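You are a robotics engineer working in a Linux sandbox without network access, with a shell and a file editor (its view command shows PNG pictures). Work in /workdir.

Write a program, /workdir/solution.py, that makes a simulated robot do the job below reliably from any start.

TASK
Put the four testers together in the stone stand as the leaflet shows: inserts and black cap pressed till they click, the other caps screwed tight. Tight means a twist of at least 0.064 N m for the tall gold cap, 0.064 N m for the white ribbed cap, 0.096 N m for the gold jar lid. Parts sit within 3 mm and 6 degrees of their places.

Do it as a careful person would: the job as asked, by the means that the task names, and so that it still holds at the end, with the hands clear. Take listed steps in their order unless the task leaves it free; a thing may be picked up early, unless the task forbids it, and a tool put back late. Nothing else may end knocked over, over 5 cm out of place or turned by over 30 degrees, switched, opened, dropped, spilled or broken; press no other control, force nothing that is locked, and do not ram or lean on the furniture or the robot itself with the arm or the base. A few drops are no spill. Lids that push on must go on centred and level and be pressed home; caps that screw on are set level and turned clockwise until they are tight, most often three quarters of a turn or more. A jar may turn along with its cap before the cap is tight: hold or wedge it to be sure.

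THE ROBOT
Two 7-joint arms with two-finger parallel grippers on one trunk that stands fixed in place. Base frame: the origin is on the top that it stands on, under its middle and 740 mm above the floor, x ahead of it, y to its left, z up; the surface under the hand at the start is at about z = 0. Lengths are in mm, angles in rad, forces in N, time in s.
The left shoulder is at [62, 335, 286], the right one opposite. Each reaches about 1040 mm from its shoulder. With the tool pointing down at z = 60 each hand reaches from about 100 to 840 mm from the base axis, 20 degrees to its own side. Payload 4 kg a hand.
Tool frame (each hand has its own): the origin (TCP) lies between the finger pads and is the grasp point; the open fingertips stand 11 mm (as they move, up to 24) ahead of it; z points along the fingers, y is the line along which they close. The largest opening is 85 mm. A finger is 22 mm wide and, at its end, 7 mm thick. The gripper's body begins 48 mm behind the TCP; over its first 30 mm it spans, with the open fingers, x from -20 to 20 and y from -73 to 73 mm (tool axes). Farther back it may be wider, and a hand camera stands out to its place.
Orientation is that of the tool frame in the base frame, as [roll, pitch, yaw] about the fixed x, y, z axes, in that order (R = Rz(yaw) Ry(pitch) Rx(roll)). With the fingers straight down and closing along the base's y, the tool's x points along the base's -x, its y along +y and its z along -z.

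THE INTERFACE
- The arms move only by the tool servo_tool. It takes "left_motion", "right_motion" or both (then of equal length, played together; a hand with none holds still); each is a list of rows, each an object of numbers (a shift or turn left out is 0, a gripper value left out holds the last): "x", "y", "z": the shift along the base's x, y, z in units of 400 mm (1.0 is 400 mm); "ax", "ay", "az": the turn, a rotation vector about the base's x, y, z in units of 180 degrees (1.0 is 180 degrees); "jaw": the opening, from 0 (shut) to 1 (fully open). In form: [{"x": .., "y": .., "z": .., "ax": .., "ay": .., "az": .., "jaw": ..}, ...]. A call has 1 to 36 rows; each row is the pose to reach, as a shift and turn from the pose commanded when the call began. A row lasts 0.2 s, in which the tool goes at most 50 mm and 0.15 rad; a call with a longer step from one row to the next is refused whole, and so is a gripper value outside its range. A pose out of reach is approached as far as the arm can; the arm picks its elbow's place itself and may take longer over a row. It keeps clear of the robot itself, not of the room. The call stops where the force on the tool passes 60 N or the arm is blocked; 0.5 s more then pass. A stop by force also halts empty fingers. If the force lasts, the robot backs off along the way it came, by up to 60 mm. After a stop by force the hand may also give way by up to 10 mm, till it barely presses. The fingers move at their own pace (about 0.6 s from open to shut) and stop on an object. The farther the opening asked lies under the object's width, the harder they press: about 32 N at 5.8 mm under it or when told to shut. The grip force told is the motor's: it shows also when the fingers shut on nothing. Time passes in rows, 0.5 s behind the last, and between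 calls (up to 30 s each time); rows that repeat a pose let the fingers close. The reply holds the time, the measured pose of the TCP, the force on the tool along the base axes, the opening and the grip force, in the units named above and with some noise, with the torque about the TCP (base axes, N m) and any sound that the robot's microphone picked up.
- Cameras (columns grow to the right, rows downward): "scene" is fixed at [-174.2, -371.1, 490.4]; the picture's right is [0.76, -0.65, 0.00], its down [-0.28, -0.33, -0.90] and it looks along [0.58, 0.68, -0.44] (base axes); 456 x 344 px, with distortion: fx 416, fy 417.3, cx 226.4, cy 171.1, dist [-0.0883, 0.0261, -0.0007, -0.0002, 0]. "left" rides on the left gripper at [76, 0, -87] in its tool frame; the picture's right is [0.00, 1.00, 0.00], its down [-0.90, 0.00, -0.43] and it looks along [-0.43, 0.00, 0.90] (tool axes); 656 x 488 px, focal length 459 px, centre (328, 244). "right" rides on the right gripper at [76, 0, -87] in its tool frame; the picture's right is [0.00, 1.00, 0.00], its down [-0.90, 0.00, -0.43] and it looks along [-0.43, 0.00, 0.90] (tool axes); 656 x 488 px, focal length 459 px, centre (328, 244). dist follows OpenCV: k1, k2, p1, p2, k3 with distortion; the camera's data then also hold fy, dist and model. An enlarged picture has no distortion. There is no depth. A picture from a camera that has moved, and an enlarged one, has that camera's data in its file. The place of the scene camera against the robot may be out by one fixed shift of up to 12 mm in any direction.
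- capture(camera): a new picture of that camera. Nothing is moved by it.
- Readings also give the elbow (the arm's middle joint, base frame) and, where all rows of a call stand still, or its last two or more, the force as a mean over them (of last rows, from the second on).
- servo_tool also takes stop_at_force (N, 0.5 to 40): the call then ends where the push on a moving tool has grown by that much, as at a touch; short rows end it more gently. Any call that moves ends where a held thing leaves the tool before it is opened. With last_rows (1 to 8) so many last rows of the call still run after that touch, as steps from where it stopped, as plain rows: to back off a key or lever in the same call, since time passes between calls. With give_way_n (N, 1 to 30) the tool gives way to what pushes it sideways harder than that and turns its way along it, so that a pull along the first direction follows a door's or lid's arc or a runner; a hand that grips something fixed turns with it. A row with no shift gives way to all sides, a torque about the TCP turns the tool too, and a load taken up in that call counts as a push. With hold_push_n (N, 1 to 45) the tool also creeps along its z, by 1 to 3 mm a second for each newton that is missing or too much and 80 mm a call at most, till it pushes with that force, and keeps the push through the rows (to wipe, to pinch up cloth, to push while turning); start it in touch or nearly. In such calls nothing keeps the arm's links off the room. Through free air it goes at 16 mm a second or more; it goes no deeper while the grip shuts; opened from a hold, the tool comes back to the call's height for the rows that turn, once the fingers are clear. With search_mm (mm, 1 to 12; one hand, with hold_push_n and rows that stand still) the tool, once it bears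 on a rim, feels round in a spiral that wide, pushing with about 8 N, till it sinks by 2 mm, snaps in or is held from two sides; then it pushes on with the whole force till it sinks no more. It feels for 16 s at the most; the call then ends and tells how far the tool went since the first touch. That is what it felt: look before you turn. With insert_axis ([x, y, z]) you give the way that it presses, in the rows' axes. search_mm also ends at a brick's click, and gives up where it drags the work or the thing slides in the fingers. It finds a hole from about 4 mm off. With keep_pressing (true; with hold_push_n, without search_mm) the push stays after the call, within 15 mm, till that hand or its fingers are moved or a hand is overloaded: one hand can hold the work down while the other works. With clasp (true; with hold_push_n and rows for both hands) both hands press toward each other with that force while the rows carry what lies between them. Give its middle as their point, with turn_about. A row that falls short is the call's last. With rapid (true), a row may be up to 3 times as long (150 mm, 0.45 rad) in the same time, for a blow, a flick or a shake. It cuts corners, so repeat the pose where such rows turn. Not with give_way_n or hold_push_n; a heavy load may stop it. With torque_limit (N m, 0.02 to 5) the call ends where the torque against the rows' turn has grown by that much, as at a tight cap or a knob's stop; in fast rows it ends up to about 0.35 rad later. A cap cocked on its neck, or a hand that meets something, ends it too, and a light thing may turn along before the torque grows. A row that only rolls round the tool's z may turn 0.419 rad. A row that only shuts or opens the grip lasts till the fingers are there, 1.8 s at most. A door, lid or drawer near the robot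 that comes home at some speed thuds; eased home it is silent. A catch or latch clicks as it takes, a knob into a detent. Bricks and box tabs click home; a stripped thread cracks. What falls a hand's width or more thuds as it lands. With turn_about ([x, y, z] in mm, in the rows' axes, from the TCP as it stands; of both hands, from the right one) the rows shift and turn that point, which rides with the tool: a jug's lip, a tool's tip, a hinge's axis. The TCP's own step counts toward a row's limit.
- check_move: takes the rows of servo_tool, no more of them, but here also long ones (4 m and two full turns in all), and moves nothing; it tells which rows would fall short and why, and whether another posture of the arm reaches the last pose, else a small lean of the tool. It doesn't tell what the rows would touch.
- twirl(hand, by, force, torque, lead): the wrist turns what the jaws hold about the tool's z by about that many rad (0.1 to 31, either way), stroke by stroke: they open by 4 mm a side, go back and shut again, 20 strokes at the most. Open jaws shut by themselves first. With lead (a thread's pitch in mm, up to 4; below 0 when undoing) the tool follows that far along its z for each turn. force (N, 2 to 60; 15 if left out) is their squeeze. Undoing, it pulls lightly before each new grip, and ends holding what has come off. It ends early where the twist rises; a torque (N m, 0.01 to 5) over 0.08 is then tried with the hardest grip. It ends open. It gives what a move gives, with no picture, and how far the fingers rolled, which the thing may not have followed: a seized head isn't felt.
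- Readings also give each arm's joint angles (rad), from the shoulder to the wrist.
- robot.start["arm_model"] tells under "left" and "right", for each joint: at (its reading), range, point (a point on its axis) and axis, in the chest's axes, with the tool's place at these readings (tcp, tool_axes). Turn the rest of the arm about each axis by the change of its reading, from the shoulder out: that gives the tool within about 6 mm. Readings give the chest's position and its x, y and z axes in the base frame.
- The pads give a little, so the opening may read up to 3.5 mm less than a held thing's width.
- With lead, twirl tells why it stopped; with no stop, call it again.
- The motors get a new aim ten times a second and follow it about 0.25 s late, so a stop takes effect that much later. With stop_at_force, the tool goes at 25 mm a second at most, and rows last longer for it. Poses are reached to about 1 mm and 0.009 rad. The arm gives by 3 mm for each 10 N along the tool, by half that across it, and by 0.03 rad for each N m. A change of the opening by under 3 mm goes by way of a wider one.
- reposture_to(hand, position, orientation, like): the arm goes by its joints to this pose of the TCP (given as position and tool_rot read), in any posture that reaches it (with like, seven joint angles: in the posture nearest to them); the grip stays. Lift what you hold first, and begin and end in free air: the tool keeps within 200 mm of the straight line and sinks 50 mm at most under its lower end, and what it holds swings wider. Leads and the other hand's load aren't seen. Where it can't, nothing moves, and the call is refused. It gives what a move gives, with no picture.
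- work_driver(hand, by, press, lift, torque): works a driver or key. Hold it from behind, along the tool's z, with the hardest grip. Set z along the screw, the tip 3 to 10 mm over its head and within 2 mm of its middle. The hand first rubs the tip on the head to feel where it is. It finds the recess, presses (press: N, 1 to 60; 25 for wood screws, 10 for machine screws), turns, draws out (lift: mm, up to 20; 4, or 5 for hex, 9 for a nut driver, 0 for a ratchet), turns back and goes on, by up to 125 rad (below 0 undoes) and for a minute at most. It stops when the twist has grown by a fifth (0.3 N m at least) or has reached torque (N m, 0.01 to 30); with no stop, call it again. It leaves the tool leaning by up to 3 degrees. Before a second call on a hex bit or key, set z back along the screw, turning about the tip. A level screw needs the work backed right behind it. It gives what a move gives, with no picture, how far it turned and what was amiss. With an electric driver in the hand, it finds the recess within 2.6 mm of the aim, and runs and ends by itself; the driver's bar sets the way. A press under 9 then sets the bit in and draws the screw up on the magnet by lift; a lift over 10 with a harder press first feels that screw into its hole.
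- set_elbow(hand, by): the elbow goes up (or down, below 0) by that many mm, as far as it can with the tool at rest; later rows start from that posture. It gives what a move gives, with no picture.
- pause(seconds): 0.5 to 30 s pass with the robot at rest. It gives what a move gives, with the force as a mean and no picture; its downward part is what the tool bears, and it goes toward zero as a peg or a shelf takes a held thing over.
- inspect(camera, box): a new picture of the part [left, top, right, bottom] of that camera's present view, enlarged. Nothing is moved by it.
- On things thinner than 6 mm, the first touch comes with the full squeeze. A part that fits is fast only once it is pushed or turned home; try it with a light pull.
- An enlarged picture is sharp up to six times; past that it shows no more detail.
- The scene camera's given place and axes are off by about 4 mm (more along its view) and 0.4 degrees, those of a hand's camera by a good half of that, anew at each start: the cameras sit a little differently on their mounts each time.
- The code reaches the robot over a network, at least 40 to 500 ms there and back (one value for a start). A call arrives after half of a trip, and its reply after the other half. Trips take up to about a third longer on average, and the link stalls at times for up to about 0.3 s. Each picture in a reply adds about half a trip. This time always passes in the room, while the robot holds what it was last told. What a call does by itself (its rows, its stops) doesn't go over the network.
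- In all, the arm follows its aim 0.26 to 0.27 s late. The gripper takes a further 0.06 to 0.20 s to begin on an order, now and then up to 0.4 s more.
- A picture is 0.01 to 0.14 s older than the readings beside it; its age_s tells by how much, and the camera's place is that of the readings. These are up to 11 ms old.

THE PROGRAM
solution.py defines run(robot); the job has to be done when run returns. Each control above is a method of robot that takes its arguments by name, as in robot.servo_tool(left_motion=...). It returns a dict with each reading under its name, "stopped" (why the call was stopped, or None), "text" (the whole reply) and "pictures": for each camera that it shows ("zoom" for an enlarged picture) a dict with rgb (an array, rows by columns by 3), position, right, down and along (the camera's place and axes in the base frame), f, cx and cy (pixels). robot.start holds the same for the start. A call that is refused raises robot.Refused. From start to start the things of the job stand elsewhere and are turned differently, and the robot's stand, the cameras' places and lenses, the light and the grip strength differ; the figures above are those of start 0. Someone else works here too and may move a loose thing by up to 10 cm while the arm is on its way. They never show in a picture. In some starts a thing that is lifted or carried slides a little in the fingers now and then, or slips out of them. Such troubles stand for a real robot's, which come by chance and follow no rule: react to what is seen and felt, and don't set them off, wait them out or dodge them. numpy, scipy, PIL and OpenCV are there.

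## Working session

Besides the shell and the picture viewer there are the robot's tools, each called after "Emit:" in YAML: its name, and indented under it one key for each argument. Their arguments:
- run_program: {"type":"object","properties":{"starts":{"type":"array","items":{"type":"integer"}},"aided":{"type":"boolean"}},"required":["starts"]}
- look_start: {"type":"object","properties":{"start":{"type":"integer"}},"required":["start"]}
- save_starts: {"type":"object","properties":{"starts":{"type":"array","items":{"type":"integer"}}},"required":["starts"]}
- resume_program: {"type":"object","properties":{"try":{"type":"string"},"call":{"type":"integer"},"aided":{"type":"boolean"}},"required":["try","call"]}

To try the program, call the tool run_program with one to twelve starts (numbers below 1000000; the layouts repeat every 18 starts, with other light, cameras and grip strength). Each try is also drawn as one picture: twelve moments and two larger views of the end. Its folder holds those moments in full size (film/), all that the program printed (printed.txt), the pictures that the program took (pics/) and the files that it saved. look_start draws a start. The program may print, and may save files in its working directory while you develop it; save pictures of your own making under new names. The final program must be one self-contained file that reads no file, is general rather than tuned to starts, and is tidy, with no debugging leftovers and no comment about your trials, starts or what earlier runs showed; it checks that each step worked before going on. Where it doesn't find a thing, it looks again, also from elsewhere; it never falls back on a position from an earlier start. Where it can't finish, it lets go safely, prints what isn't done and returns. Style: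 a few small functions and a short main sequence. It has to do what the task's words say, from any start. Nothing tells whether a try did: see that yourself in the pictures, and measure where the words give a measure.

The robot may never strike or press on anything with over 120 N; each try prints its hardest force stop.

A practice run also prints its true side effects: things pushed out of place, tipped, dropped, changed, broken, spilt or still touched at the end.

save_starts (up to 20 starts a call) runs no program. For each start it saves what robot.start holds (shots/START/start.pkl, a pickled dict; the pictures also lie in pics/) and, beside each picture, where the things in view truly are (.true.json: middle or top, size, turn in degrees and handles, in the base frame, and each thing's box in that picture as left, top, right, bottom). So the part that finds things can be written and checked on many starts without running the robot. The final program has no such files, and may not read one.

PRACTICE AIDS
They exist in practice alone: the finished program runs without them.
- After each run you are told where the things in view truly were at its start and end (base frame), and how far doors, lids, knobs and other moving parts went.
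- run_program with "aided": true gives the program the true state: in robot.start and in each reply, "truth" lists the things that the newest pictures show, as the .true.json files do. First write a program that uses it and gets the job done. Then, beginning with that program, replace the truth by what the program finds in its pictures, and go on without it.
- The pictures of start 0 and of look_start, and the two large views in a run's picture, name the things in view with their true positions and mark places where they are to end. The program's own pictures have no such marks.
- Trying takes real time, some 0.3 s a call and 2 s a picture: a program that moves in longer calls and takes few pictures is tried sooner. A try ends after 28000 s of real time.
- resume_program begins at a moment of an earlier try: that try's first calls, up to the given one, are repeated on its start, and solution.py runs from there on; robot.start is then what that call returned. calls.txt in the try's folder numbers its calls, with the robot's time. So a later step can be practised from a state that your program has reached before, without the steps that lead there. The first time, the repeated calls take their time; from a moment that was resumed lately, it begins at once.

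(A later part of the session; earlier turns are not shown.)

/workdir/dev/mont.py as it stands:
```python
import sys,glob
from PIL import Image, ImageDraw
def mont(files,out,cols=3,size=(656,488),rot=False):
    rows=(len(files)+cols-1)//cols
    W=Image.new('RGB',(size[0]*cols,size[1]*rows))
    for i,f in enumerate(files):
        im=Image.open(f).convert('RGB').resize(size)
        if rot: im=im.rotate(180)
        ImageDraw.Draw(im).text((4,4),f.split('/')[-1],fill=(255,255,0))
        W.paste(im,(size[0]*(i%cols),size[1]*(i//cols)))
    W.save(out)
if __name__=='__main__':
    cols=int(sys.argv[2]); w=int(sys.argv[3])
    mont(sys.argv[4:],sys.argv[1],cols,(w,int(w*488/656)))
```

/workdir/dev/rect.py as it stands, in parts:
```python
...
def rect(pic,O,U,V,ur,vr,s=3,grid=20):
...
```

Emit:
run_program:
  starts: [1,19,37]

```text
start 1: the program ran to its end; ended at 131 s after 70 calls; force stops 0; side effects: none; picture: runs/007_start1/film.png
truly, at the start (base frame, mm): square roll-on bottle middle [491.0, 353.0, 32.0], turned 58.0 degrees; square spray bottle middle [348.0, 296.0, 34.0], turned -121.0 degrees; square oil bottle middle [450.0, 245.0, 26.0], turned -17.0 degrees; square cream jar middle [208.0, 310.0, 19.0], turned -29.0 degrees; roller ball middle [401.0, 213.0, 54.0], turned -90.0 degrees; tall gold cap middle [399.0, 55.0, 15.0], turned -12.0 degrees; black spray cap middle [189.0, 151.0, 16.0], turned 80.0 degrees; red dripper middle [401.0, 117.0, 53.0], turned -90.0 degrees; white ribbed cap middle [199.0, 57.0, 14.0], turned 167.0 degrees; inner lid middle [440.0, -66.0, 7.0], turned -64.0 degrees; gold jar lid middle [318.0, -75.0, 11.0], turned 25.0 degrees; teal t-shirt middle [445.0, 604.0, 18.0]; yellow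 basket middle [436.0, 605.0, 23.0], turned 90.0 degrees; folded teal t-shirt middle [181.0, 590.0, 31.0], turned -89.0 degrees; stone tester stand middle [276.0, 130.0, 20.0], turned -90.0 degrees; folded teal t-shirt middle [186.0, 597.0, 10.0], turned -91.0 degrees
truly, at the end (base frame, mm): square roll-on bottle middle [491.0, 353.0, 32.0], turned 58.0 degrees; square spray bottle middle [348.0, 296.0, 34.0], turned -121.0 degrees; square oil bottle middle [450.0, 245.0, 26.0], turned -17.0 degrees; square cream jar middle [208.0, 310.0, 19.0], turned -29.0 degrees; roller ball middle [401.0, 213.0, 54.0], turned -90.0 degrees; tall gold cap middle [399.0, 55.0, 15.0], turned -12.0 degrees; spray pump middle [80.0, 131.0, 10.0], turned 72.0 degrees; black spray cap middle [189.0, 151.0, 16.0], turned 80.0 degrees; red dripper middle [401.0, 117.0, 53.0], turned -90.0 degrees; white ribbed cap middle [199.0, 57.0, 14.0], turned 167.0 degrees; inner lid middle [440.0, -66.0, 7.0], turned -64.0 degrees; gold jar lid middle [318.0, -75.0, 11.0], turned 25.0 degrees; stone tester stand middle [276.0, 130.0, 20.0], turned -90.0 degrees; left post wall middle [278.0, -349.0, 90.0], turned -90.0 degrees; right post wall middle [278.0, -385.0, 90.0], turned -90.0 degrees; pocket divider middle [446.0, -356.0, 42.0], turned -90.0 degrees
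, 0.496, 0.304] 91.0 None [-0.0033 -0.0006 -0.    ]
('inner', 1.05) it found no way there; nothing moved
jump True [308.7 -54.7 191.1] [308.6 -54.6 191.1] [ 0.95  0.27  0.    2.06 -0.18  0.44  0.34] [0.911, 0.267, -0.04, 2.058, -0.154, 0.429, 0.319] 92.5 None [-0.003  -0.0008  0.0034]
jump True [482.9 115.9 191.9] [483.5 116.3 192. ] [ 0.15  0.71  0.    1.4  -0.51  1.41 -0.83] [0.154, 0.705, 0.012, 1.396, -0.513, 1.417, -0.82] 96.8 None [-0.0001 -0.0016 -0.0025]
jump True [184.1  73.7 194.1] [183.8  73.7 194.5] [ 1.31 -0.11  0.    2.48  0.41  0.45 -0.81] [1.251, -0.112, -0.047, 2.475, 0.393, 0.449, -0.782] 100.5 None [-0.0013 -0.0031 -0.0028]
jump True [425.2 168.6 194.9] [425.5 168.2 194.9] [ 0.16  0.67  0.    1.45 -0.34  1.53 -0.51] [0.164, 0.674, 0.012, 1.449, -0.339, 1.538, -0.508] 104.6 None [ 0.0007  0.0015 -0.0023]
jump True [166.7 151.9 196.1] [166.1 152.2 195.8] [ 1.64 -0.12  0.    2.47  0.53  0.87 -1.96] [1.639, -0.115, -0.003, 2.473, 0.531, 0.871, -1.965] 109.7 None [-0.0007 -0.003  -0.0006]
jump True [425.2 239.5 196.9] [425.  239.7 197. ] [ 0.05  0.67  0.    1.44 -0.23  1.59 -0.35] [0.054, 0.675, 0.005, 1.442, -0.23, 1.593, -0.346] 115.3 None [-0.0002  0.0042 -0.0013]
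no view ('pump', 0.05)
jump True [329.1 170.8 190.9] [328.9 170.5 190.8] [ 0.29  0.55  0.    1.71 -0.25  1.44 -0.34] [0.281, 0.548, -0.007, 1.712, -0.246, 1.443, -0.347] 116.9 None [ 0.0015 -0.0008  0.0017]
jump True [379.2 163.7 240.1] [379.  164.2 239.8] [ 0.71  0.02  0.    2.17  0.42  0.71 -1.06] [0.663, 0.019, -0.044, 2.164, 0.421, 0.712, -1.054] 120.0 None [-0.0015  0.0009  0.002 ]
jump True [502.4 345.2 254.1] [502.7 345.6 253.9] [-0.26  0.58  0.    1.34 -0.32  1.56 -0.74] [-0.25, 0.581, 0.012, 1.33, -0.323, 1.562, -0.737] 123.3 None [ 0.0025  0.0023 -0.004 ]
jump True [285.2  23.1 209.3] [285.2  22.9 209.3] [ 0.91  0.23  0.    1.95 -0.04  0.88  0.35] [0.887, 0.227, -0.024, 1.95, -0.038, 0.876, 0.354] 127.4 None [-0.0021  0.0031  0.0003]
jump True [287.8  80.1 209.3] [288.   80.1 209.1] [ 0.8   0.14  0.    2.07 -0.04  0.85  0.37] [0.812, 0.134, 0.012, 2.068, -0.044, 0.85, 0.372] 128.7 None [-0.0003 -0.0019 -0.0013]
jump True [292.8 139.  209.3] [293.2 139.  210.1] [ 0.66  0.05  0.    2.16 -0.04  0.84  0.3 ] [0.726, 0.045, 0.079, 2.168, -0.047, 0.834, 0.326] 130.0 None [-0.005  -0.0017 -0.0006]
jump True [298.8 201.  209.3] [299.2 201.3 209.7] [ 0.48 -0.02  0.    2.24 -0.02  0.83  0.18] [0.627, -0.028, 0.162, 2.243, -0.026, 0.829, 0.192] 131.3 None [-0.0084  0.0013 -0.0001]

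start 19: the program ran to its end; ended at 139 s after 70 calls; force stops 0; side effects: none; picture: runs/007_start19/film.png
truly, at the start (base frame, mm): square roll-on bottle middle [491.0, 353.0, 32.0], turned 58.0 degrees; square spray bottle middle [348.0, 296.0, 34.0], turned -121.0 degrees; square oil bottle middle [450.0, 245.0, 26.0], turned -17.0 degrees; square cream jar middle [208.0, 310.0, 19.0], turned -29.0 degrees; roller ball middle [401.0, 213.0, 54.0], turned -90.0 degrees; tall gold cap middle [399.0, 55.0, 15.0], turned -12.0 degrees; spray pump middle [80.0, 131.0, 10.0], turned 72.0 degrees; black spray cap middle [189.0, 151.0, 16.0], turned 80.0 degrees; red dripper middle [401.0, 117.0, 53.0], turned -90.0 degrees; white ribbed cap middle [199.0, 57.0, 14.0], turned 167.0 degrees; inner lid middle [440.0, -66.0, 7.0], turned -64.0 degrees; gold jar lid middle [318.0, -75.0, 11.0], turned 25.0 degrees; stone tester stand middle [276.0, 130.0, 20.0], turned -90.0 degrees; brush cup middle [266.0, -180.0, 50.0], turned -85.0 degrees; tester leaflet middle [645.0, 95.0, 133.0], turned -90.0 degrees; teal t-shirt middle [445.0, 604.0, 18.0]
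truly, at the end (base frame, mm): square roll-on bottle middle [491.0, 353.0, 32.0], turned 58.0 degrees; square spray bottle middle [348.0, 296.0, 34.0], turned -121.0 degrees; square oil bottle middle [450.0, 245.0, 26.0], turned -17.0 degrees; square cream jar middle [208.0, 310.0, 19.0], turned -29.0 degrees; roller ball middle [401.0, 213.0, 54.0], turned -90.0 degrees; tall gold cap middle [399.0, 55.0, 15.0], turned -12.0 degrees; spray pump middle [80.0, 131.0, 10.0], turned 72.0 degrees; black spray cap middle [189.0, 151.0, 16.0], turned 80.0 degrees; red dripper middle [401.0, 117.0, 53.0], turned -90.0 degrees; white ribbed cap middle [199.0, 57.0, 14.0], turned 167.0 degrees; inner lid middle [440.0, -66.0, 7.0], turned -64.0 degrees; gold jar lid middle [318.0, -75.0, 11.0], turned 25.0 degrees; stone tester stand middle [276.0, 130.0, 20.0], turned -90.0 degrees; left post wall middle [278.0, -349.0, 90.0], turned -90.0 degrees; right post wall middle [278.0, -385.0, 90.0], turned -90.0 degrees; pocket divider middle [446.0, -356.0, 42.0], turned -90.0 degrees
8, 0.497, 0.293] 95.1 None [ 0.0011 -0.0033 -0.003 ]
('inner', 1.05) it found no way there; nothing moved
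jump True [308.7 -54.7 191.1] [308.1 -54.8 190.9] [ 0.95  0.27  0.    2.06 -0.18  0.44  0.34] [0.932, 0.267, -0.019, 2.059, -0.154, 0.429, 0.314] 97.0 None [ 0.0005 -0.0034  0.007 ]
jump True [482.9 115.9 191.9] [483.2 116.1 192.2] [ 0.15  0.71  0.    1.4  -0.51  1.41 -0.83] [0.157, 0.703, 0.017, 1.398, -0.517, 1.417, -0.817] 101.5 None [ 0.0003 -0.0042 -0.0014]
jump True [184.1  73.7 194.1] [183.7  73.5 194. ] [ 1.31 -0.11  0.    2.48  0.41  0.45 -0.81] [1.248, -0.112, -0.049, 2.478, 0.391, 0.443, -0.782] 105.5 None [-0.0032 -0.0009 -0.    ]
jump True [425.2 168.6 194.9] [425.4 169.  194.9] [ 0.16  0.67  0.    1.45 -0.34  1.53 -0.51] [0.162, 0.672, 0.012, 1.452, -0.34, 1.534, -0.508] 109.8 None [0.0003 0.0001 0.0034]
jump True [166.7 151.9 196.1] [166.6 151.8 195.9] [ 1.64 -0.12  0.    2.47  0.53  0.87 -1.96] [1.641, -0.113, -0.002, 2.47, 0.532, 0.873, -1.965] 115.1 None [ 0.0013 -0.0041  0.0002]
jump True [425.2 239.5 196.9] [425.2 239.4 196.9] [ 0.05  0.67  0.    1.44 -0.23  1.59 -0.35] [0.054, 0.672, 0.005, 1.445, -0.23, 1.588, -0.344] 121.0 None [-0.0009 -0.0014 -0.0015]
no view ('pump', 0.05)
jump True [329.1 170.8 190.9] [328.5 170.8 190.9] [ 0.29  0.55  0.    1.71 -0.25  1.44 -0.34] [0.281, 0.546, -0.009, 1.714, -0.246, 1.442, -0.346] 122.9 None [ 0.0015 -0.0008  0.0007]
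jump True [379.2 163.7 240.1] [378.9 163.8 240.2] [ 0.71  0.02  0.    2.17  0.42  0.71 -1.06] [0.672, 0.019, -0.037, 2.162, 0.421, 0.714, -1.051] 126.1 None [ 0.0015  0.0001 -0.0018]
jump True [502.4 345.2 254.1] [502.7 345.1 254.5] [-0.26  0.58  0.    1.34 -0.32  1.56 -0.74] [-0.253, 0.581, 0.01, 1.332, -0.325, 1.562, -0.738] 129.8 None [ 0.0003  0.0025 -0.0005]
jump True [285.2  23.1 209.3] [285.6  23.1 209.1] [ 0.91  0.23  0.    1.95 -0.04  0.88  0.35] [0.871, 0.225, -0.049, 1.95, -0.021, 0.874, 0.335] 134.1 None [ 0.0002 -0.0037  0.0029]
jump True [287.8  80.1 209.3] [287.6  80.4 209.1] [ 0.8   0.14  0.    2.07 -0.04  0.85  0.37] [0.789, 0.133, -0.012, 2.07, -0.037, 0.846, 0.365] 135.5 None [ 0.0006 -0.0037 -0.0011]
jump True [292.8 139.  209.3] [293.1 139.5 209.1] [ 0.66  0.05  0.    2.16 -0.04  0.84  0.3 ] [0.703, 0.049, 0.054, 2.168, -0.044, 0.834, 0.319] 137.1 None [-0.0034 -0.0005  0.0024]
jump True [298.8 201.  209.3] [298.9 201.1 209.5] [ 0.48 -0.02  0.    2.24 -0.02  0.83  0.18] [0.606, -0.026, 0.138, 2.241, -0.026, 0.831, 0.19] 138.6 None [-0.0079  0.0021  0.0019]

start 37: the program ran to its end; ended at 143 s after 70 calls; force stops 0; side effects: none; picture: runs/007_start37/film.png
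truly, at the start (base frame, mm): square roll-on bottle middle [491.0, 353.0, 32.0], turned 58.0 degrees; square spray bottle middle [348.0, 296.0, 34.0], turned -121.0 degrees; square oil bottle middle [450.0, 245.0, 26.0], turned -17.0 degrees; square cream jar middle [208.0, 310.0, 19.0], turned -29.0 degrees; roller ball middle [401.0, 213.0, 54.0], turned -90.0 degrees; tall gold cap middle [399.0, 55.0, 15.0], turned -12.0 degrees; black spray cap middle [189.0, 151.0, 16.0], turned 80.0 degrees; red dripper middle [401.0, 117.0, 53.0], turned -90.0 degrees; white ribbed cap middle [199.0, 57.0, 14.0], turned 167.0 degrees; inner lid middle [440.0, -66.0, 7.0], turned -64.0 degrees; gold jar lid middle [318.0, -75.0, 11.0], turned 25.0 degrees; teal t-shirt middle [445.0, 604.0, 18.0]; yellow basket middle [436.0, 605.0, 23.0], turned 90.0 degrees; stone tester stand middle [276.0, 130.0, 20.0], turned -90.0 degrees; brush cup middle [266.0, -180.0, 50.0], turned -85.0 degrees; folded teal t-shirt middle [181.0, 590.0, 31.0], turned -89.0 degrees
truly, at the end (base frame, mm): square roll-on bottle middle [491.0, 353.0, 32.0], turned 58.0 degrees; square spray bottle middle [348.0, 296.0, 34.0], turned -121.0 degrees; square oil bottle middle [450.0, 245.0, 26.0], turned -17.0 degrees; square cream jar middle [208.0, 310.0, 19.0], turned -29.0 degrees; roller ball middle [401.0, 213.0, 54.0], turned -90.0 degrees; tall gold cap middle [399.0, 55.0, 15.0], turned -12.0 degrees; spray pump middle [80.0, 131.0, 10.0], turned 72.0 degrees; black spray cap middle [189.0, 151.0, 16.0], turned 80.0 degrees; red dripper middle [401.0, 117.0, 53.0], turned -90.0 degrees; white ribbed cap middle [199.0, 57.0, 14.0], turned 167.0 degrees; inner lid middle [440.0, -66.0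, 7.0], turned -64.0 degrees; gold jar lid middle [318.0, -75.0, 11.0], turned 25.0 degrees; stone tester stand middle [276.0, 130.0, 20.0], turned -90.0 degrees; left post wall middle [278.0, -349.0, 90.0], turned -90.0 degrees; right post wall middle [278.0, -385.0, 90.0], turned -90.0 degrees; pocket divider middle [446.0, -356.0, 42.0], turned -90.0 degrees
459, 0.948, 1.545] 94.5 None [ 0.0028  0.0027 -0.0028]
('inner', 1.05) it found no way there; nothing moved
jump True [330.1 -56.2 191.1] [329.8 -56.4 191.4] [ 0.71  0.46  0.    1.74 -0.49  0.94  1.73] [0.696, 0.457, -0.014, 1.749, -0.483, 0.934, 1.724] 96.3 None [-0.0011 -0.0054  0.0007]
jump True [482.9 115.9 191.9] [483.2 115.7 192.1] [ 0.15  0.71  0.    1.4  -0.51  1.41 -0.83] [0.157, 0.707, 0.014, 1.393, -0.511, 1.421, -0.82] 104.8 None [ 0.0026 -0.0016 -0.0057]
jump True [184.1  73.7 194.1] [183.9  74.  194.4] [ 1.31 -0.11  0.    2.48  0.41  0.45 -0.81] [1.229, -0.113, -0.066, 2.477, 0.384, 0.447, -0.775] 108.8 None [-0.0032 -0.0009 -0.    ]
jump True [425.2 168.6 194.9] [425.1 168.6 194.9] [ 0.16  0.67  0.    1.45 -0.34  1.53 -0.51] [0.164, 0.672, 0.014, 1.454, -0.34, 1.532, -0.504] 113.3 None [ 0.0001 -0.0033 -0.0005]
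jump True [166.7 151.9 196.1] [166.9 152.3 195.6] [ 1.64 -0.12  0.    2.47  0.53  0.87 -1.96] [1.682, -0.119, 0.049, 2.473, 0.531, 0.871, -1.957] 118.6 None [0.0016 0.0039 0.0002]
jump True [432.9 215.5 196.9] [432.9 216.  196.6] [ 0.13  0.71  0.    1.38 -0.22  1.63 -0.33] [0.12, 0.709, -0.003, 1.377, -0.215, 1.625, -0.332] 124.4 None [-0.0015  0.0006  0.0005]
no view ('pump', 0.05)
jump True [331.8 145.7 190.9] [331.5 146.  190.5] [ 0.37  0.58  0.    1.65 -0.24  1.48 -0.34] [0.367, 0.581, -0.002, 1.648, -0.237, 1.477, -0.337] 126.3 None [-0.0003 -0.001   0.0008]
jump True [379.2 163.7 240.1] [379.  163.4 240.3] [ 0.71  0.02  0.    2.17  0.42  0.71 -1.06] [0.684, 0.019, -0.03, 2.164, 0.428, 0.712, -1.065] 129.8 None [ 0.0007 -0.003   0.0008]
jump True [502.4 345.2 254.1] [502.6 345.8 253.9] [-0.26  0.58  0.    1.34 -0.32  1.56 -0.74] [-0.257, 0.579, 0.009, 1.335, -0.326, 1.559, -0.731] 133.4 None [-0.0042 -0.0013 -0.0008]
jump True [285.2  23.1 209.3] [285.4  23.  209.4] [ 0.91  0.23  0.    1.95 -0.04  0.88  0.35] [0.883, 0.227, -0.031, 1.948, -0.03, 0.878, 0.347] 137.7 None [ 0.0011 -0.0002 -0.0014]
jump True [287.8  80.1 209.3] [287.8  80.6 208.8] [ 0.8   0.14  0.    2.07 -0.04  0.85  0.37] [0.801, 0.134, 0.005, 2.07, -0.045, 0.848, 0.368] 139.2 None [-0.0012  0.0001  0.0055]
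jump True [292.8 139.  209.3] [293.1 139.4 209.1] [ 0.66  0.05  0.    2.16 -0.04  0.84  0.3 ] [0.719, 0.049, 0.072, 2.166, -0.044, 0.838, 0.319] 140.7 None [-0.0017  0.0007  0.0024]
jump True [298.8 201.  209.3] [298.7 201.5 209.2] [ 0.48 -0.02  0.    2.24 -0.02  0.83  0.18] [0.623, -0.03, 0.15, 2.246, -0.017, 0.826, 0.178] 142.3 None [-0.0035 -0.0037  0.0025]
```

```bash
cd /workdir; ls runs; d=$(ls -d runs/* | tail -1); python3 dev/mont.py tmp/a.png 6 328 $(ls $d/pics/*.png | tail -n +4)
```

```text
002_start1
003_start0
004_start0
006_start1
007_start1
007_start19
007_start37
```

```bash
cd /workdir; python3 - <<'E'
import pickle,numpy as np
from scipy.spatial.transform import Rotation as Rot
np.set_printoptions(precision=4,suppress=True,linewidth=160)
for s in (1,19):
    d=pickle.load(open(f'runs/007_start{s}/close.pkl','rb'))
    for k,(p,r) in list(d.items())[:16]:
        side='left'
        R=Rot.from_euler('xyz',r[side+'_tool_rot']).inv()
        print(s,k,R.apply(p['position']-r[side+'_position']).round(1),R.apply(p['along']).round(4),R.apply(p['right']).round(4),p['age_s'])
E
```

```text
1 ('stand', 0) [ 76.    0.6 -86.5] [-0.4307 -0.0007  0.9025] [0.0008 1.     0.001 ] 0.026
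1 ('stand', 1) [ 76.   -0.  -86.4] [-0.4325  0.0004  0.9017] [ 0.001   1.     -0.0001] 0.042
1 ('stand', 2) [ 75.8  -0.4 -86.4] [-0.4302  0.0006  0.9027] [ 0.0011  0.9999 -0.0002] 0.033
1 ('stand', 3) [ 75.1  -0.4 -86.5] [-0.4293  0.0008  0.9032] [ 0.0006  1.     -0.0006] 0.041
1 ('stand', 4) [ 75.1  -0.2 -86.5] [-0.4294  0.0004  0.9031] [ 0.0007  1.     -0.0003] 0.033
1 ('stand', 5) [ 75.2  -0.2 -86.8] [-0.4297  0.0009  0.903 ] [ 0.0007  1.     -0.0007] 0.028
1 ('rollon', 0.05) [ 75.6  -0.4 -86.8] [-0.43    0.0007  0.9028] [ 0.001   1.     -0.0001] 0.041
1 ('rollon', 1.05) [ 75.5  -0.1 -86.6] [-0.4281  0.0006  0.9037] [ 0.0005  1.     -0.0005] 0.03
1 ('spray', 0.05) [ 75.3  -0.4 -86.9] [-0.4297  0.0003  0.903 ] [ 0.0006  1.     -0.    ] 0.025
1 ('spray', 1.05) [ 75.4  -0.1 -86.2] [-0.4292  0.0005  0.9032] [ 0.0006  1.0001 -0.0003] 0.016
1 ('oil', 0.05) [ 75.6  -0.1 -86.5] [-0.4298  0.0008  0.9029] [ 0.0009  1.     -0.0005] 0.039
1 ('oil', 1.05) [ 76.   -0.2 -86. ] [-0.4299  0.0002  0.9028] [ 0.0001  1.     -0.0002] 0.021
1 ('jar', 0.05) [ 75.1   0.2 -86.7] [-0.4286 -0.0009  0.9035] [0.0006 1.0001 0.0013] 0.034
1 ('jar', 1.05) [ 75.5  -0.1 -86.3] [-0.4301  0.001   0.9028] [ 0.0009  1.     -0.0007] 0.02
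1 ('ball', 0.05) [ 75.5  -0.3 -86.5] [-0.4302  0.0009  0.9027] [ 0.0009  1.     -0.0005] 0.024
1 ('ball', 1.05) [ 76.3   0.  -86.7] [-0.4309  0.001   0.9023] [ 0.0008  1.     -0.0009] 0.032
19 ('stand', 0) [ 75.6  -0.6 -86.4] [-0.4305  0.0003  0.9027] [0.0007 1.     0.0001] 0.022
19 ('stand', 1) [ 74.9  -0.5 -86.6] [-0.4295  0.0013  0.903 ] [ 0.0005  1.     -0.0012] 0.033
19 ('stand', 2) [ 75.3   0.4 -86.1] [-0.4294 -0.0011  0.9031] [-0.0016  1.      0.0004] 0.031
19 ('stand', 3) [ 75.9   0.7 -86.2] [-0.429  -0.0012  0.9032] [-0.0019  0.9999  0.0004] 0.041
19 ('stand', 4) [ 76.1   0.3 -86.5] [-0.4306 -0.0015  0.9025] [0.     1.     0.0017] 0.031
19 ('stand', 5) [ 75.9   0.4 -85.7] [-0.4315  0.0007  0.9021] [-0.0013  1.     -0.0014] 0.024
19 ('rollon', 0.05) [ 75.6   1.1 -86.2] [-0.4295 -0.0015  0.903 ] [-0.0019  1.      0.0008] 0.022
19 ('rollon', 1.05) [ 76.5   0.5 -86.7] [-0.4304 -0.0016  0.9026] [-0.0005  1.      0.0016] 0.047
19 ('spray', 0.05) [ 75.5   0.5 -86.6] [-0.4295 -0.0006  0.9031] [-0.0011  1.      0.0001] 0.049
19 ('spray', 1.05) [ 76.5   0.3 -86.4] [-0.4304 -0.0005  0.9026] [0.     1.0001 0.0006] 0.04
19 ('oil', 0.05) [ 75.3   0.7 -86.7] [-0.4291 -0.0003  0.9032] [-0.001   0.9999 -0.    ] 0.022
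19 ('oil', 1.05) [ 76.7   0.3 -86.4] [-0.4311 -0.0017  0.9023] [-0.0004  1.      0.0016] 0.036
19 ('jar', 0.05) [ 75.9   0.3 -86.6] [-0.4295 -0.0022  0.903 ] [-0.0017  1.      0.0017] 0.037
19 ('jar', 1.05) [ 76.4   0.1 -86.8] [-0.4299 -0.001   0.9028] [-0.0005  1.      0.0009] 0.045
19 ('ball', 0.05) [ 74.7   0.8 -86.7] [-0.4299 -0.0006  0.9028] [-0.0024  1.     -0.0003] 0.029
19 ('ball', 1.05) [ 75.5  -0.3 -86.4] [-0.429  -0.0016  0.9033] [-0.0017  1.      0.0009] 0.041
```

View /workdir/tmp/a.png

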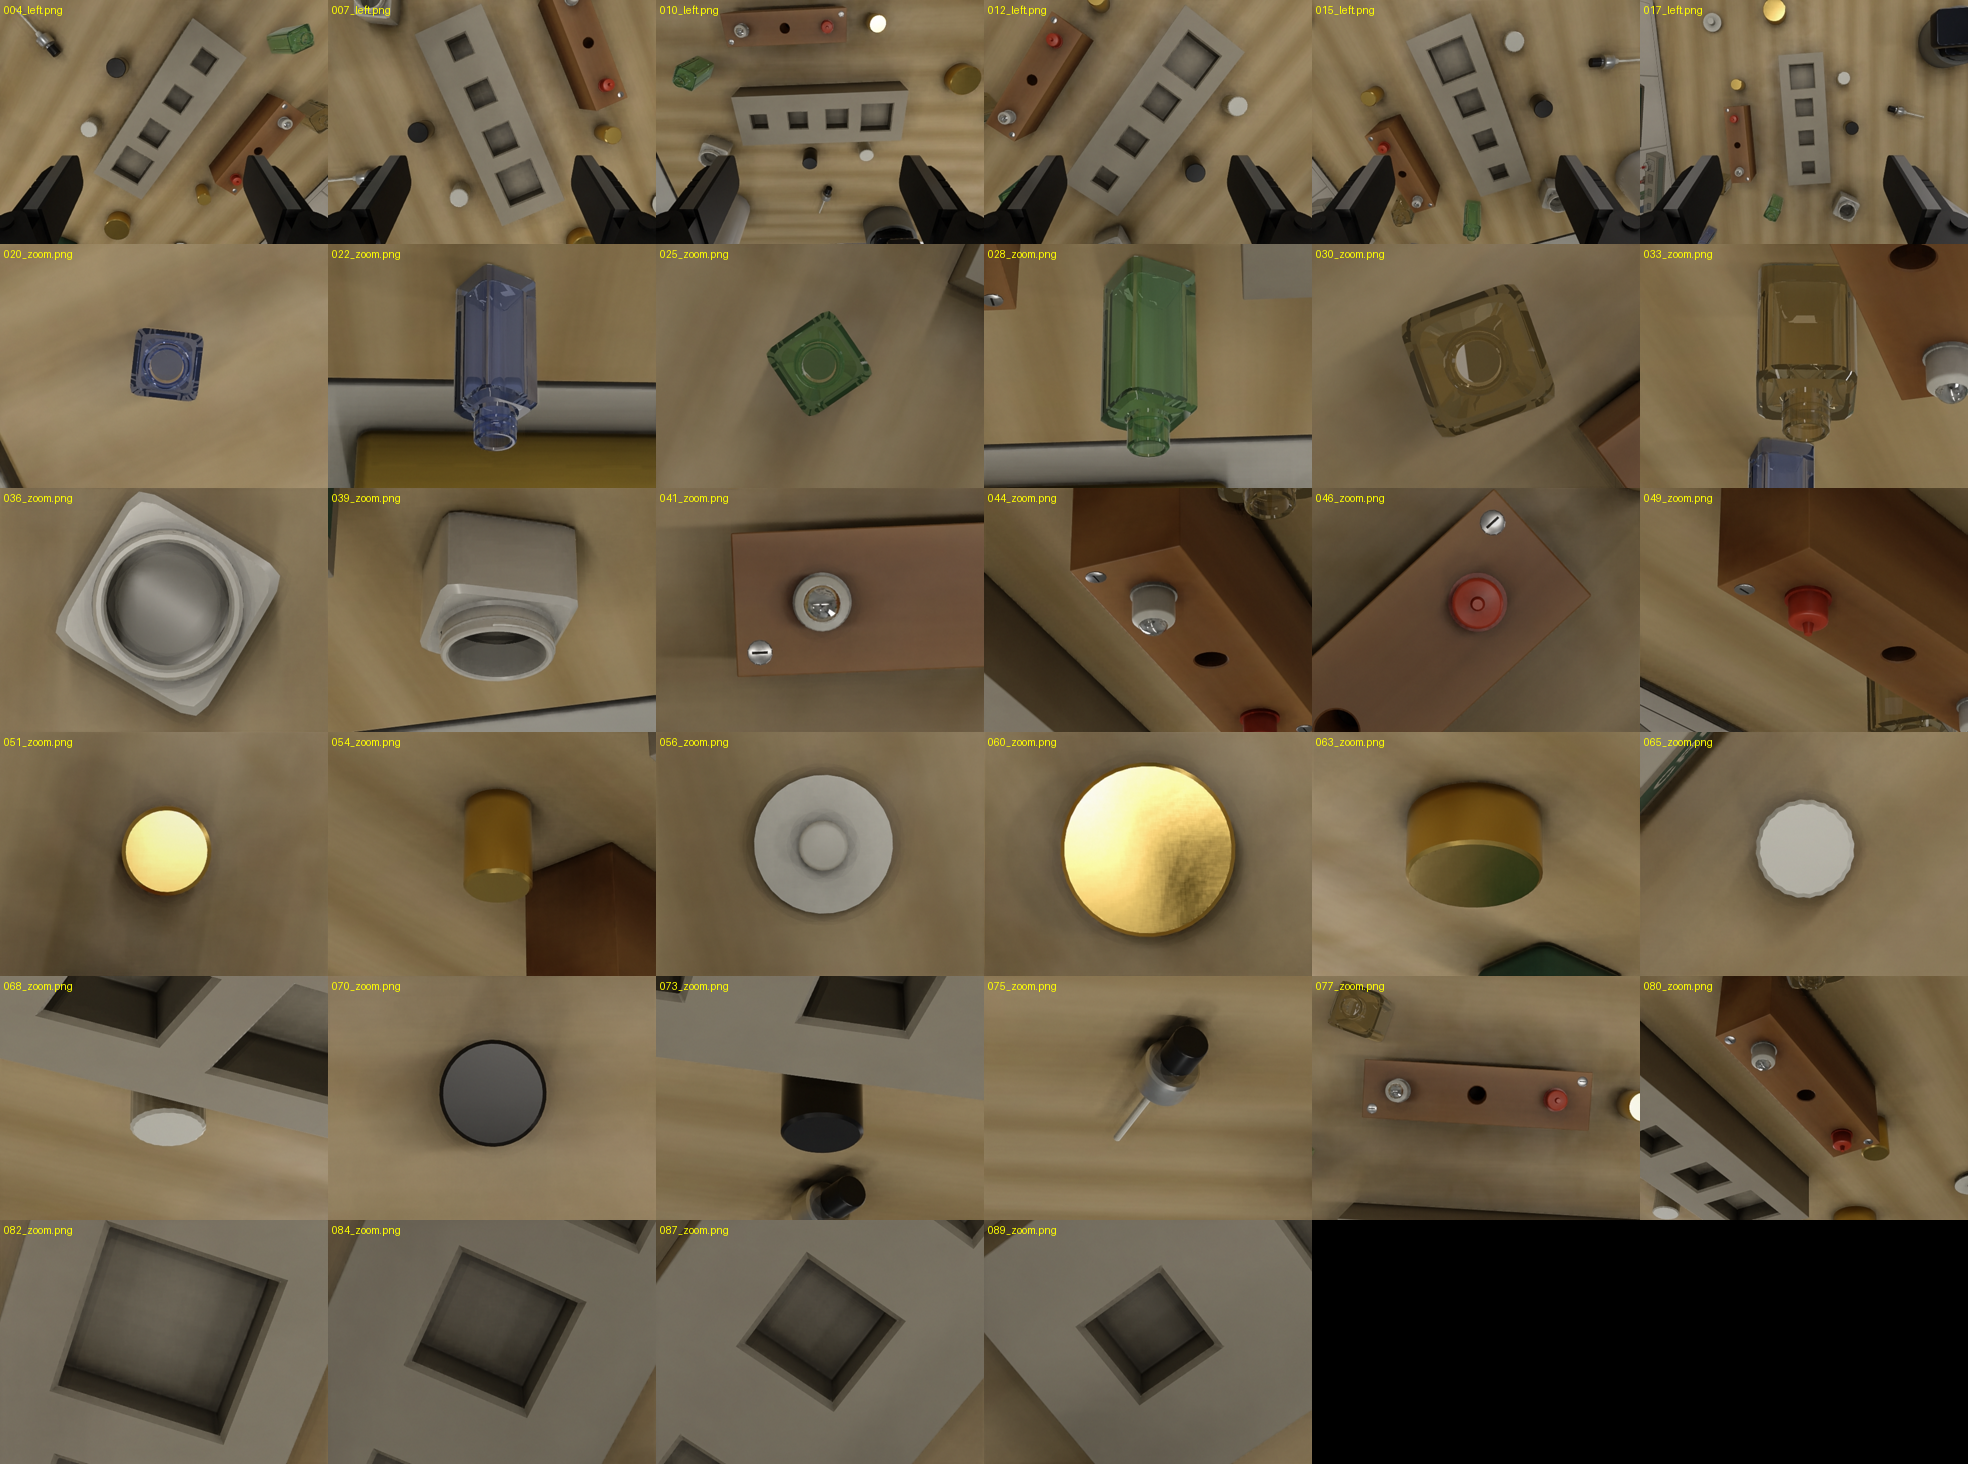

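```bash
cd /workdir; cat > dev/cal0.py <<'E'
import pickle,numpy as np,cv2,sys
from scipy.spatial.transform import Rotation as Rot
from scipy.optimize import least_squares
from scipy import ndimage as ndi
np.set_printoptions(precision=3,suppress=True,linewidth=160)
def square(cx,cy,hx,hy,z,n=12):
    s=np.linspace(-.85,.85,n); P=[];T=[]
    for sg in(-1,1):
        P+= [np.c_[cx+s*hx,0*s+cy+sg*hy,0*s+z],np.c_[0*s+cx+sg*hx,cy+s*hy,0*s+z]]
        T+= [np.tile([1,0,0],(n,1)),np.tile([0,1,0],(n,1))]
    return np.vstack(P),np.vstack(T)
def model(g):
    parts=[square(0,0,40+g[8],120+g[9],40,30)]+[square(0,g[i],g[4+i],g[4+i],40) for i in range(4)]
    return np.vstack([p for p,t in parts]),np.vstack([t for p,t in parts])
def cam(pic,r,m,mode):
    A=np.array([pic['right'],pic['down'],pic['along']]); A=Rot.from_matrix(A).as_matrix(); o=pic['position']
    if mode=='tcp':
        R=Rot.from_euler('xyz',r['left_tool_rot']); o=r['left_position']+R.apply([75.7,0,-86.5])
        A=Rot.from_matrix(R.apply([[0,1,0],[-.903,0,-.43],[-.43,0,.903]])).as_matrix()
    return o+m[:3]@A, Rot.from_rotvec(m[3:6]/1000).as_matrix()@A
def proj(pic,c,P,k=0):
    q=(P-c[0])@c[1].T
    return q[:,:2]/q[:,2:]*pic['f']*(1+k/1000)+[pic['cx']-.5,pic['cy']-.5]
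def run(s,mode,freef=False):
    d=pickle.load(open(f'runs/007_start{s}/close.pkl','rb'))
    views=[d[k] for k in d if k[0] in('stand','pocket')]
    ims=[cv2.GaussianBlur(np.log(p['rgb'].astype(np.float32)+10),(0,0),.7) for p,r in views]
    x=np.r_[np.zeros(6),276,130,0,0, -80,-24,32,88,23,17,15,13,0,0]
    def uvs(x,i,dt=0):
        P,T=model(x[10:]); P=Rot.from_euler('z',x[8]/1000).apply(P+dt*T)+[x[6],x[7],0]
        return proj(views[i][0],cam(*views[i],x[:6],mode),P,x[9])
    for rng in (10,6,3,2,1.5,1.5):
        M=[]
        for i,im in enumerate(ims):
            z=views[i][0]['f']/459
            if z>1.1 and rng>2: continue
            uv=uvs(x,i); t=uvs(x,i,.1)-uv; n=np.c_[-t[:,1],t[:,0]]/np.linalg.norm(t,axis=1)[:,None]
            o=np.arange(-rng*z**.7,rng*z**.7+.01,.125); S=uv[:,None]+o[None,:,None]*n[:,None]
            f=lambda S:np.stack([ndi.map_coordinates(im[...,c],[S[...,1],S[...,0]],order=3,mode='nearest') for c in range(3)],-1)
            g=np.linalg.norm(f(S+.5*n[:,None])-f(S-.5*n[:,None]),axis=-1)
            k=g.argmax(1); ok=(g.max(1)>.02)&(k>0)&(k<len(o)-1)&(uv>3).all(1)&(uv<[652,484]).all(1)
            M.append((i,ok,uv+o[k][:,None]*n,n,z))
        def res(y):
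            return np.r_[np.concatenate([((uvs(y,i)-m)*n).sum(1)[ok]/z**.5 for i,ok,m,n,z in M]), y[9]*(0.001 if freef else 100),y[18:20]*100]
        x=least_squares(res,x,loss='cauchy',f_scale=rng/5).x
    r=res(x); print(s,mode,'mount',x[:6],'stand',x[6:10],'geo',x[10:],'med',np.median(abs(r)).round(3))
    return x
if __name__=='__main__':
  out={}
  for s in (1,19,37):
    d=pickle.load(open(f'runs/007_start{s}/close.pkl','rb'))
    A=[];b=[]
    for p,r in d.values():
        R=Rot.from_euler('xyz',r['left_tool_rot']).as_matrix(); A.append(np.c_[np.eye(3),R]); b.append(p['position']-r['left_position'])
    A=np.vstack(A);b=np.concatenate(b); y=np.linalg.lstsq(A,b,rcond=None)[0]; print('bias fit',y,np.std(A@y-b))
    out[s]=run(s,'cam'); run(s,'tcp'); run(s,'cam',True)
  pickle.dump(out,open('tmp/cal.pkl','wb'))
E
time python3 dev/cal0.py
```

```text
bias fit [  0.166   0.449  -0.427  75.681   0.024 -86.91 ] 0.18965815201570543
1 cam mount [-0.179 -2.836 -6.683  0.322  3.684 -4.245] stand [276.101 130.163  -2.809   0.   ] geo [-80.386 -24.153  31.829  87.998  21.561  15.512  13.527  11.516   0.115   0.394] med 0.242
1 tcp mount [-0.705 -2.16  -5.644 -0.739  1.842 -1.688] stand [275.955 130.04   -0.771  -0.   ] geo [-80.08  -24.203  31.794  87.755  21.468  15.469  13.474  11.486  -0.022   0.001] med 0.239
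1 cam mount [-0.188 -2.85  -6.69   0.368  3.65  -4.265] stand [276.102 130.16   -2.809   0.081] geo [-80.383 -24.151  31.832  88.     21.562  15.511  13.526  11.516   0.111   0.391] med 0.241
bias fit [ -0.46   -0.531  -0.573  75.701   0.027 -86.879] 0.20762276559793313
19 cam mount [-0.21   3.123 -2.285 -8.814 -0.658 -1.892] stand [275.619 129.66   -4.128   0.   ] geo [-79.87  -24.046  31.402  87.059  21.19   15.389  13.399  11.397  -0.      0.001] med 0.344
19 tcp mount [-1.405  2.197 -2.846 -4.824 -4.174 10.048] stand [275.799 130.006   8.391   0.   ] geo [-80.008 -23.761  31.734  87.677  21.451  15.459  13.412  11.393   0.136   0.   ] med 0.423
19 cam mount [-0.173  3.08  -3.034 -8.592 -0.51  -1.764] stand [275.62  129.658  -4.014   2.676] geo [-79.872 -24.033  31.405  87.055  21.209  15.392  13.399  11.399  -0.      0.001] med 0.354
bias fit [  0.476  -0.336  -0.534  75.73    0.096 -86.892] 0.2510057544669162
37 cam mount [ 1.583  2.102 -0.274  0.218  6.02  -0.868] stand [276.652 129.709  -0.928   0.   ] geo [-79.825 -24.114  31.732  87.664  21.286  15.402  13.43   11.437   0.001   0.   ] med 0.281
37 tcp mount [ 0.994  2.443 -0.818 -0.233  3.928 -0.851] stand [275.79  130.009  -0.144   0.   ] geo [-80.015 -24.151  31.763  87.876  21.472  15.36   13.409  11.398   0.19    0.332] med 0.25
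37 cam mount [ 1.639  1.949 -1.813  0.803  6.194 -0.794] stand [276.648 129.693  -0.911   5.701] geo [-79.757 -24.082  31.761  87.683  21.269  15.397  13.43   11.434   0.001   0.   ] med 0.268
real	5m35.880s
user	6m23.891s
sys	0m1.101s
```

```bash
cd /workdir; cat > dev/rect2.py <<'E'
import sys; sys.path.insert(0,'dev')
from cal0 import *
from rect import rect
cal=pickle.load(open('tmp/cal.pkl','rb'))
def fixed(s,k,d={}):
    if s not in d: d[s]=pickle.load(open(f'runs/007_start{s}/close.pkl','rb'))
    p,r=d[s][k]; o,A=cam(p,r,cal[s][:6],'cam')
    return dict(p,position=o,right=A[0],down=A[1],along=A[2])
if __name__=='__main__':
    ims=[rect(fixed(37,('pocket',k)),[276.6,129.7+y,40],[1,0,0],[0,1,0],(-25,25),(-25,25),10,5) for k,y in enumerate((-80,-24,32,88))]
    ims2=[rect(fixed(1,('stand',k)),[276.1,130.1,40],[0,1,0],[1,0,0],(-125,125),(-45,45),4,20) for k in (0,1,2,3)]
    cv2.imwrite('tmp/a.png',np.vstack([np.hstack(ims),np.hstack(ims2[:2]),np.hstack(ims2[2:])]))
E
python3 dev/rect2.py
```

```text
(no output)
```

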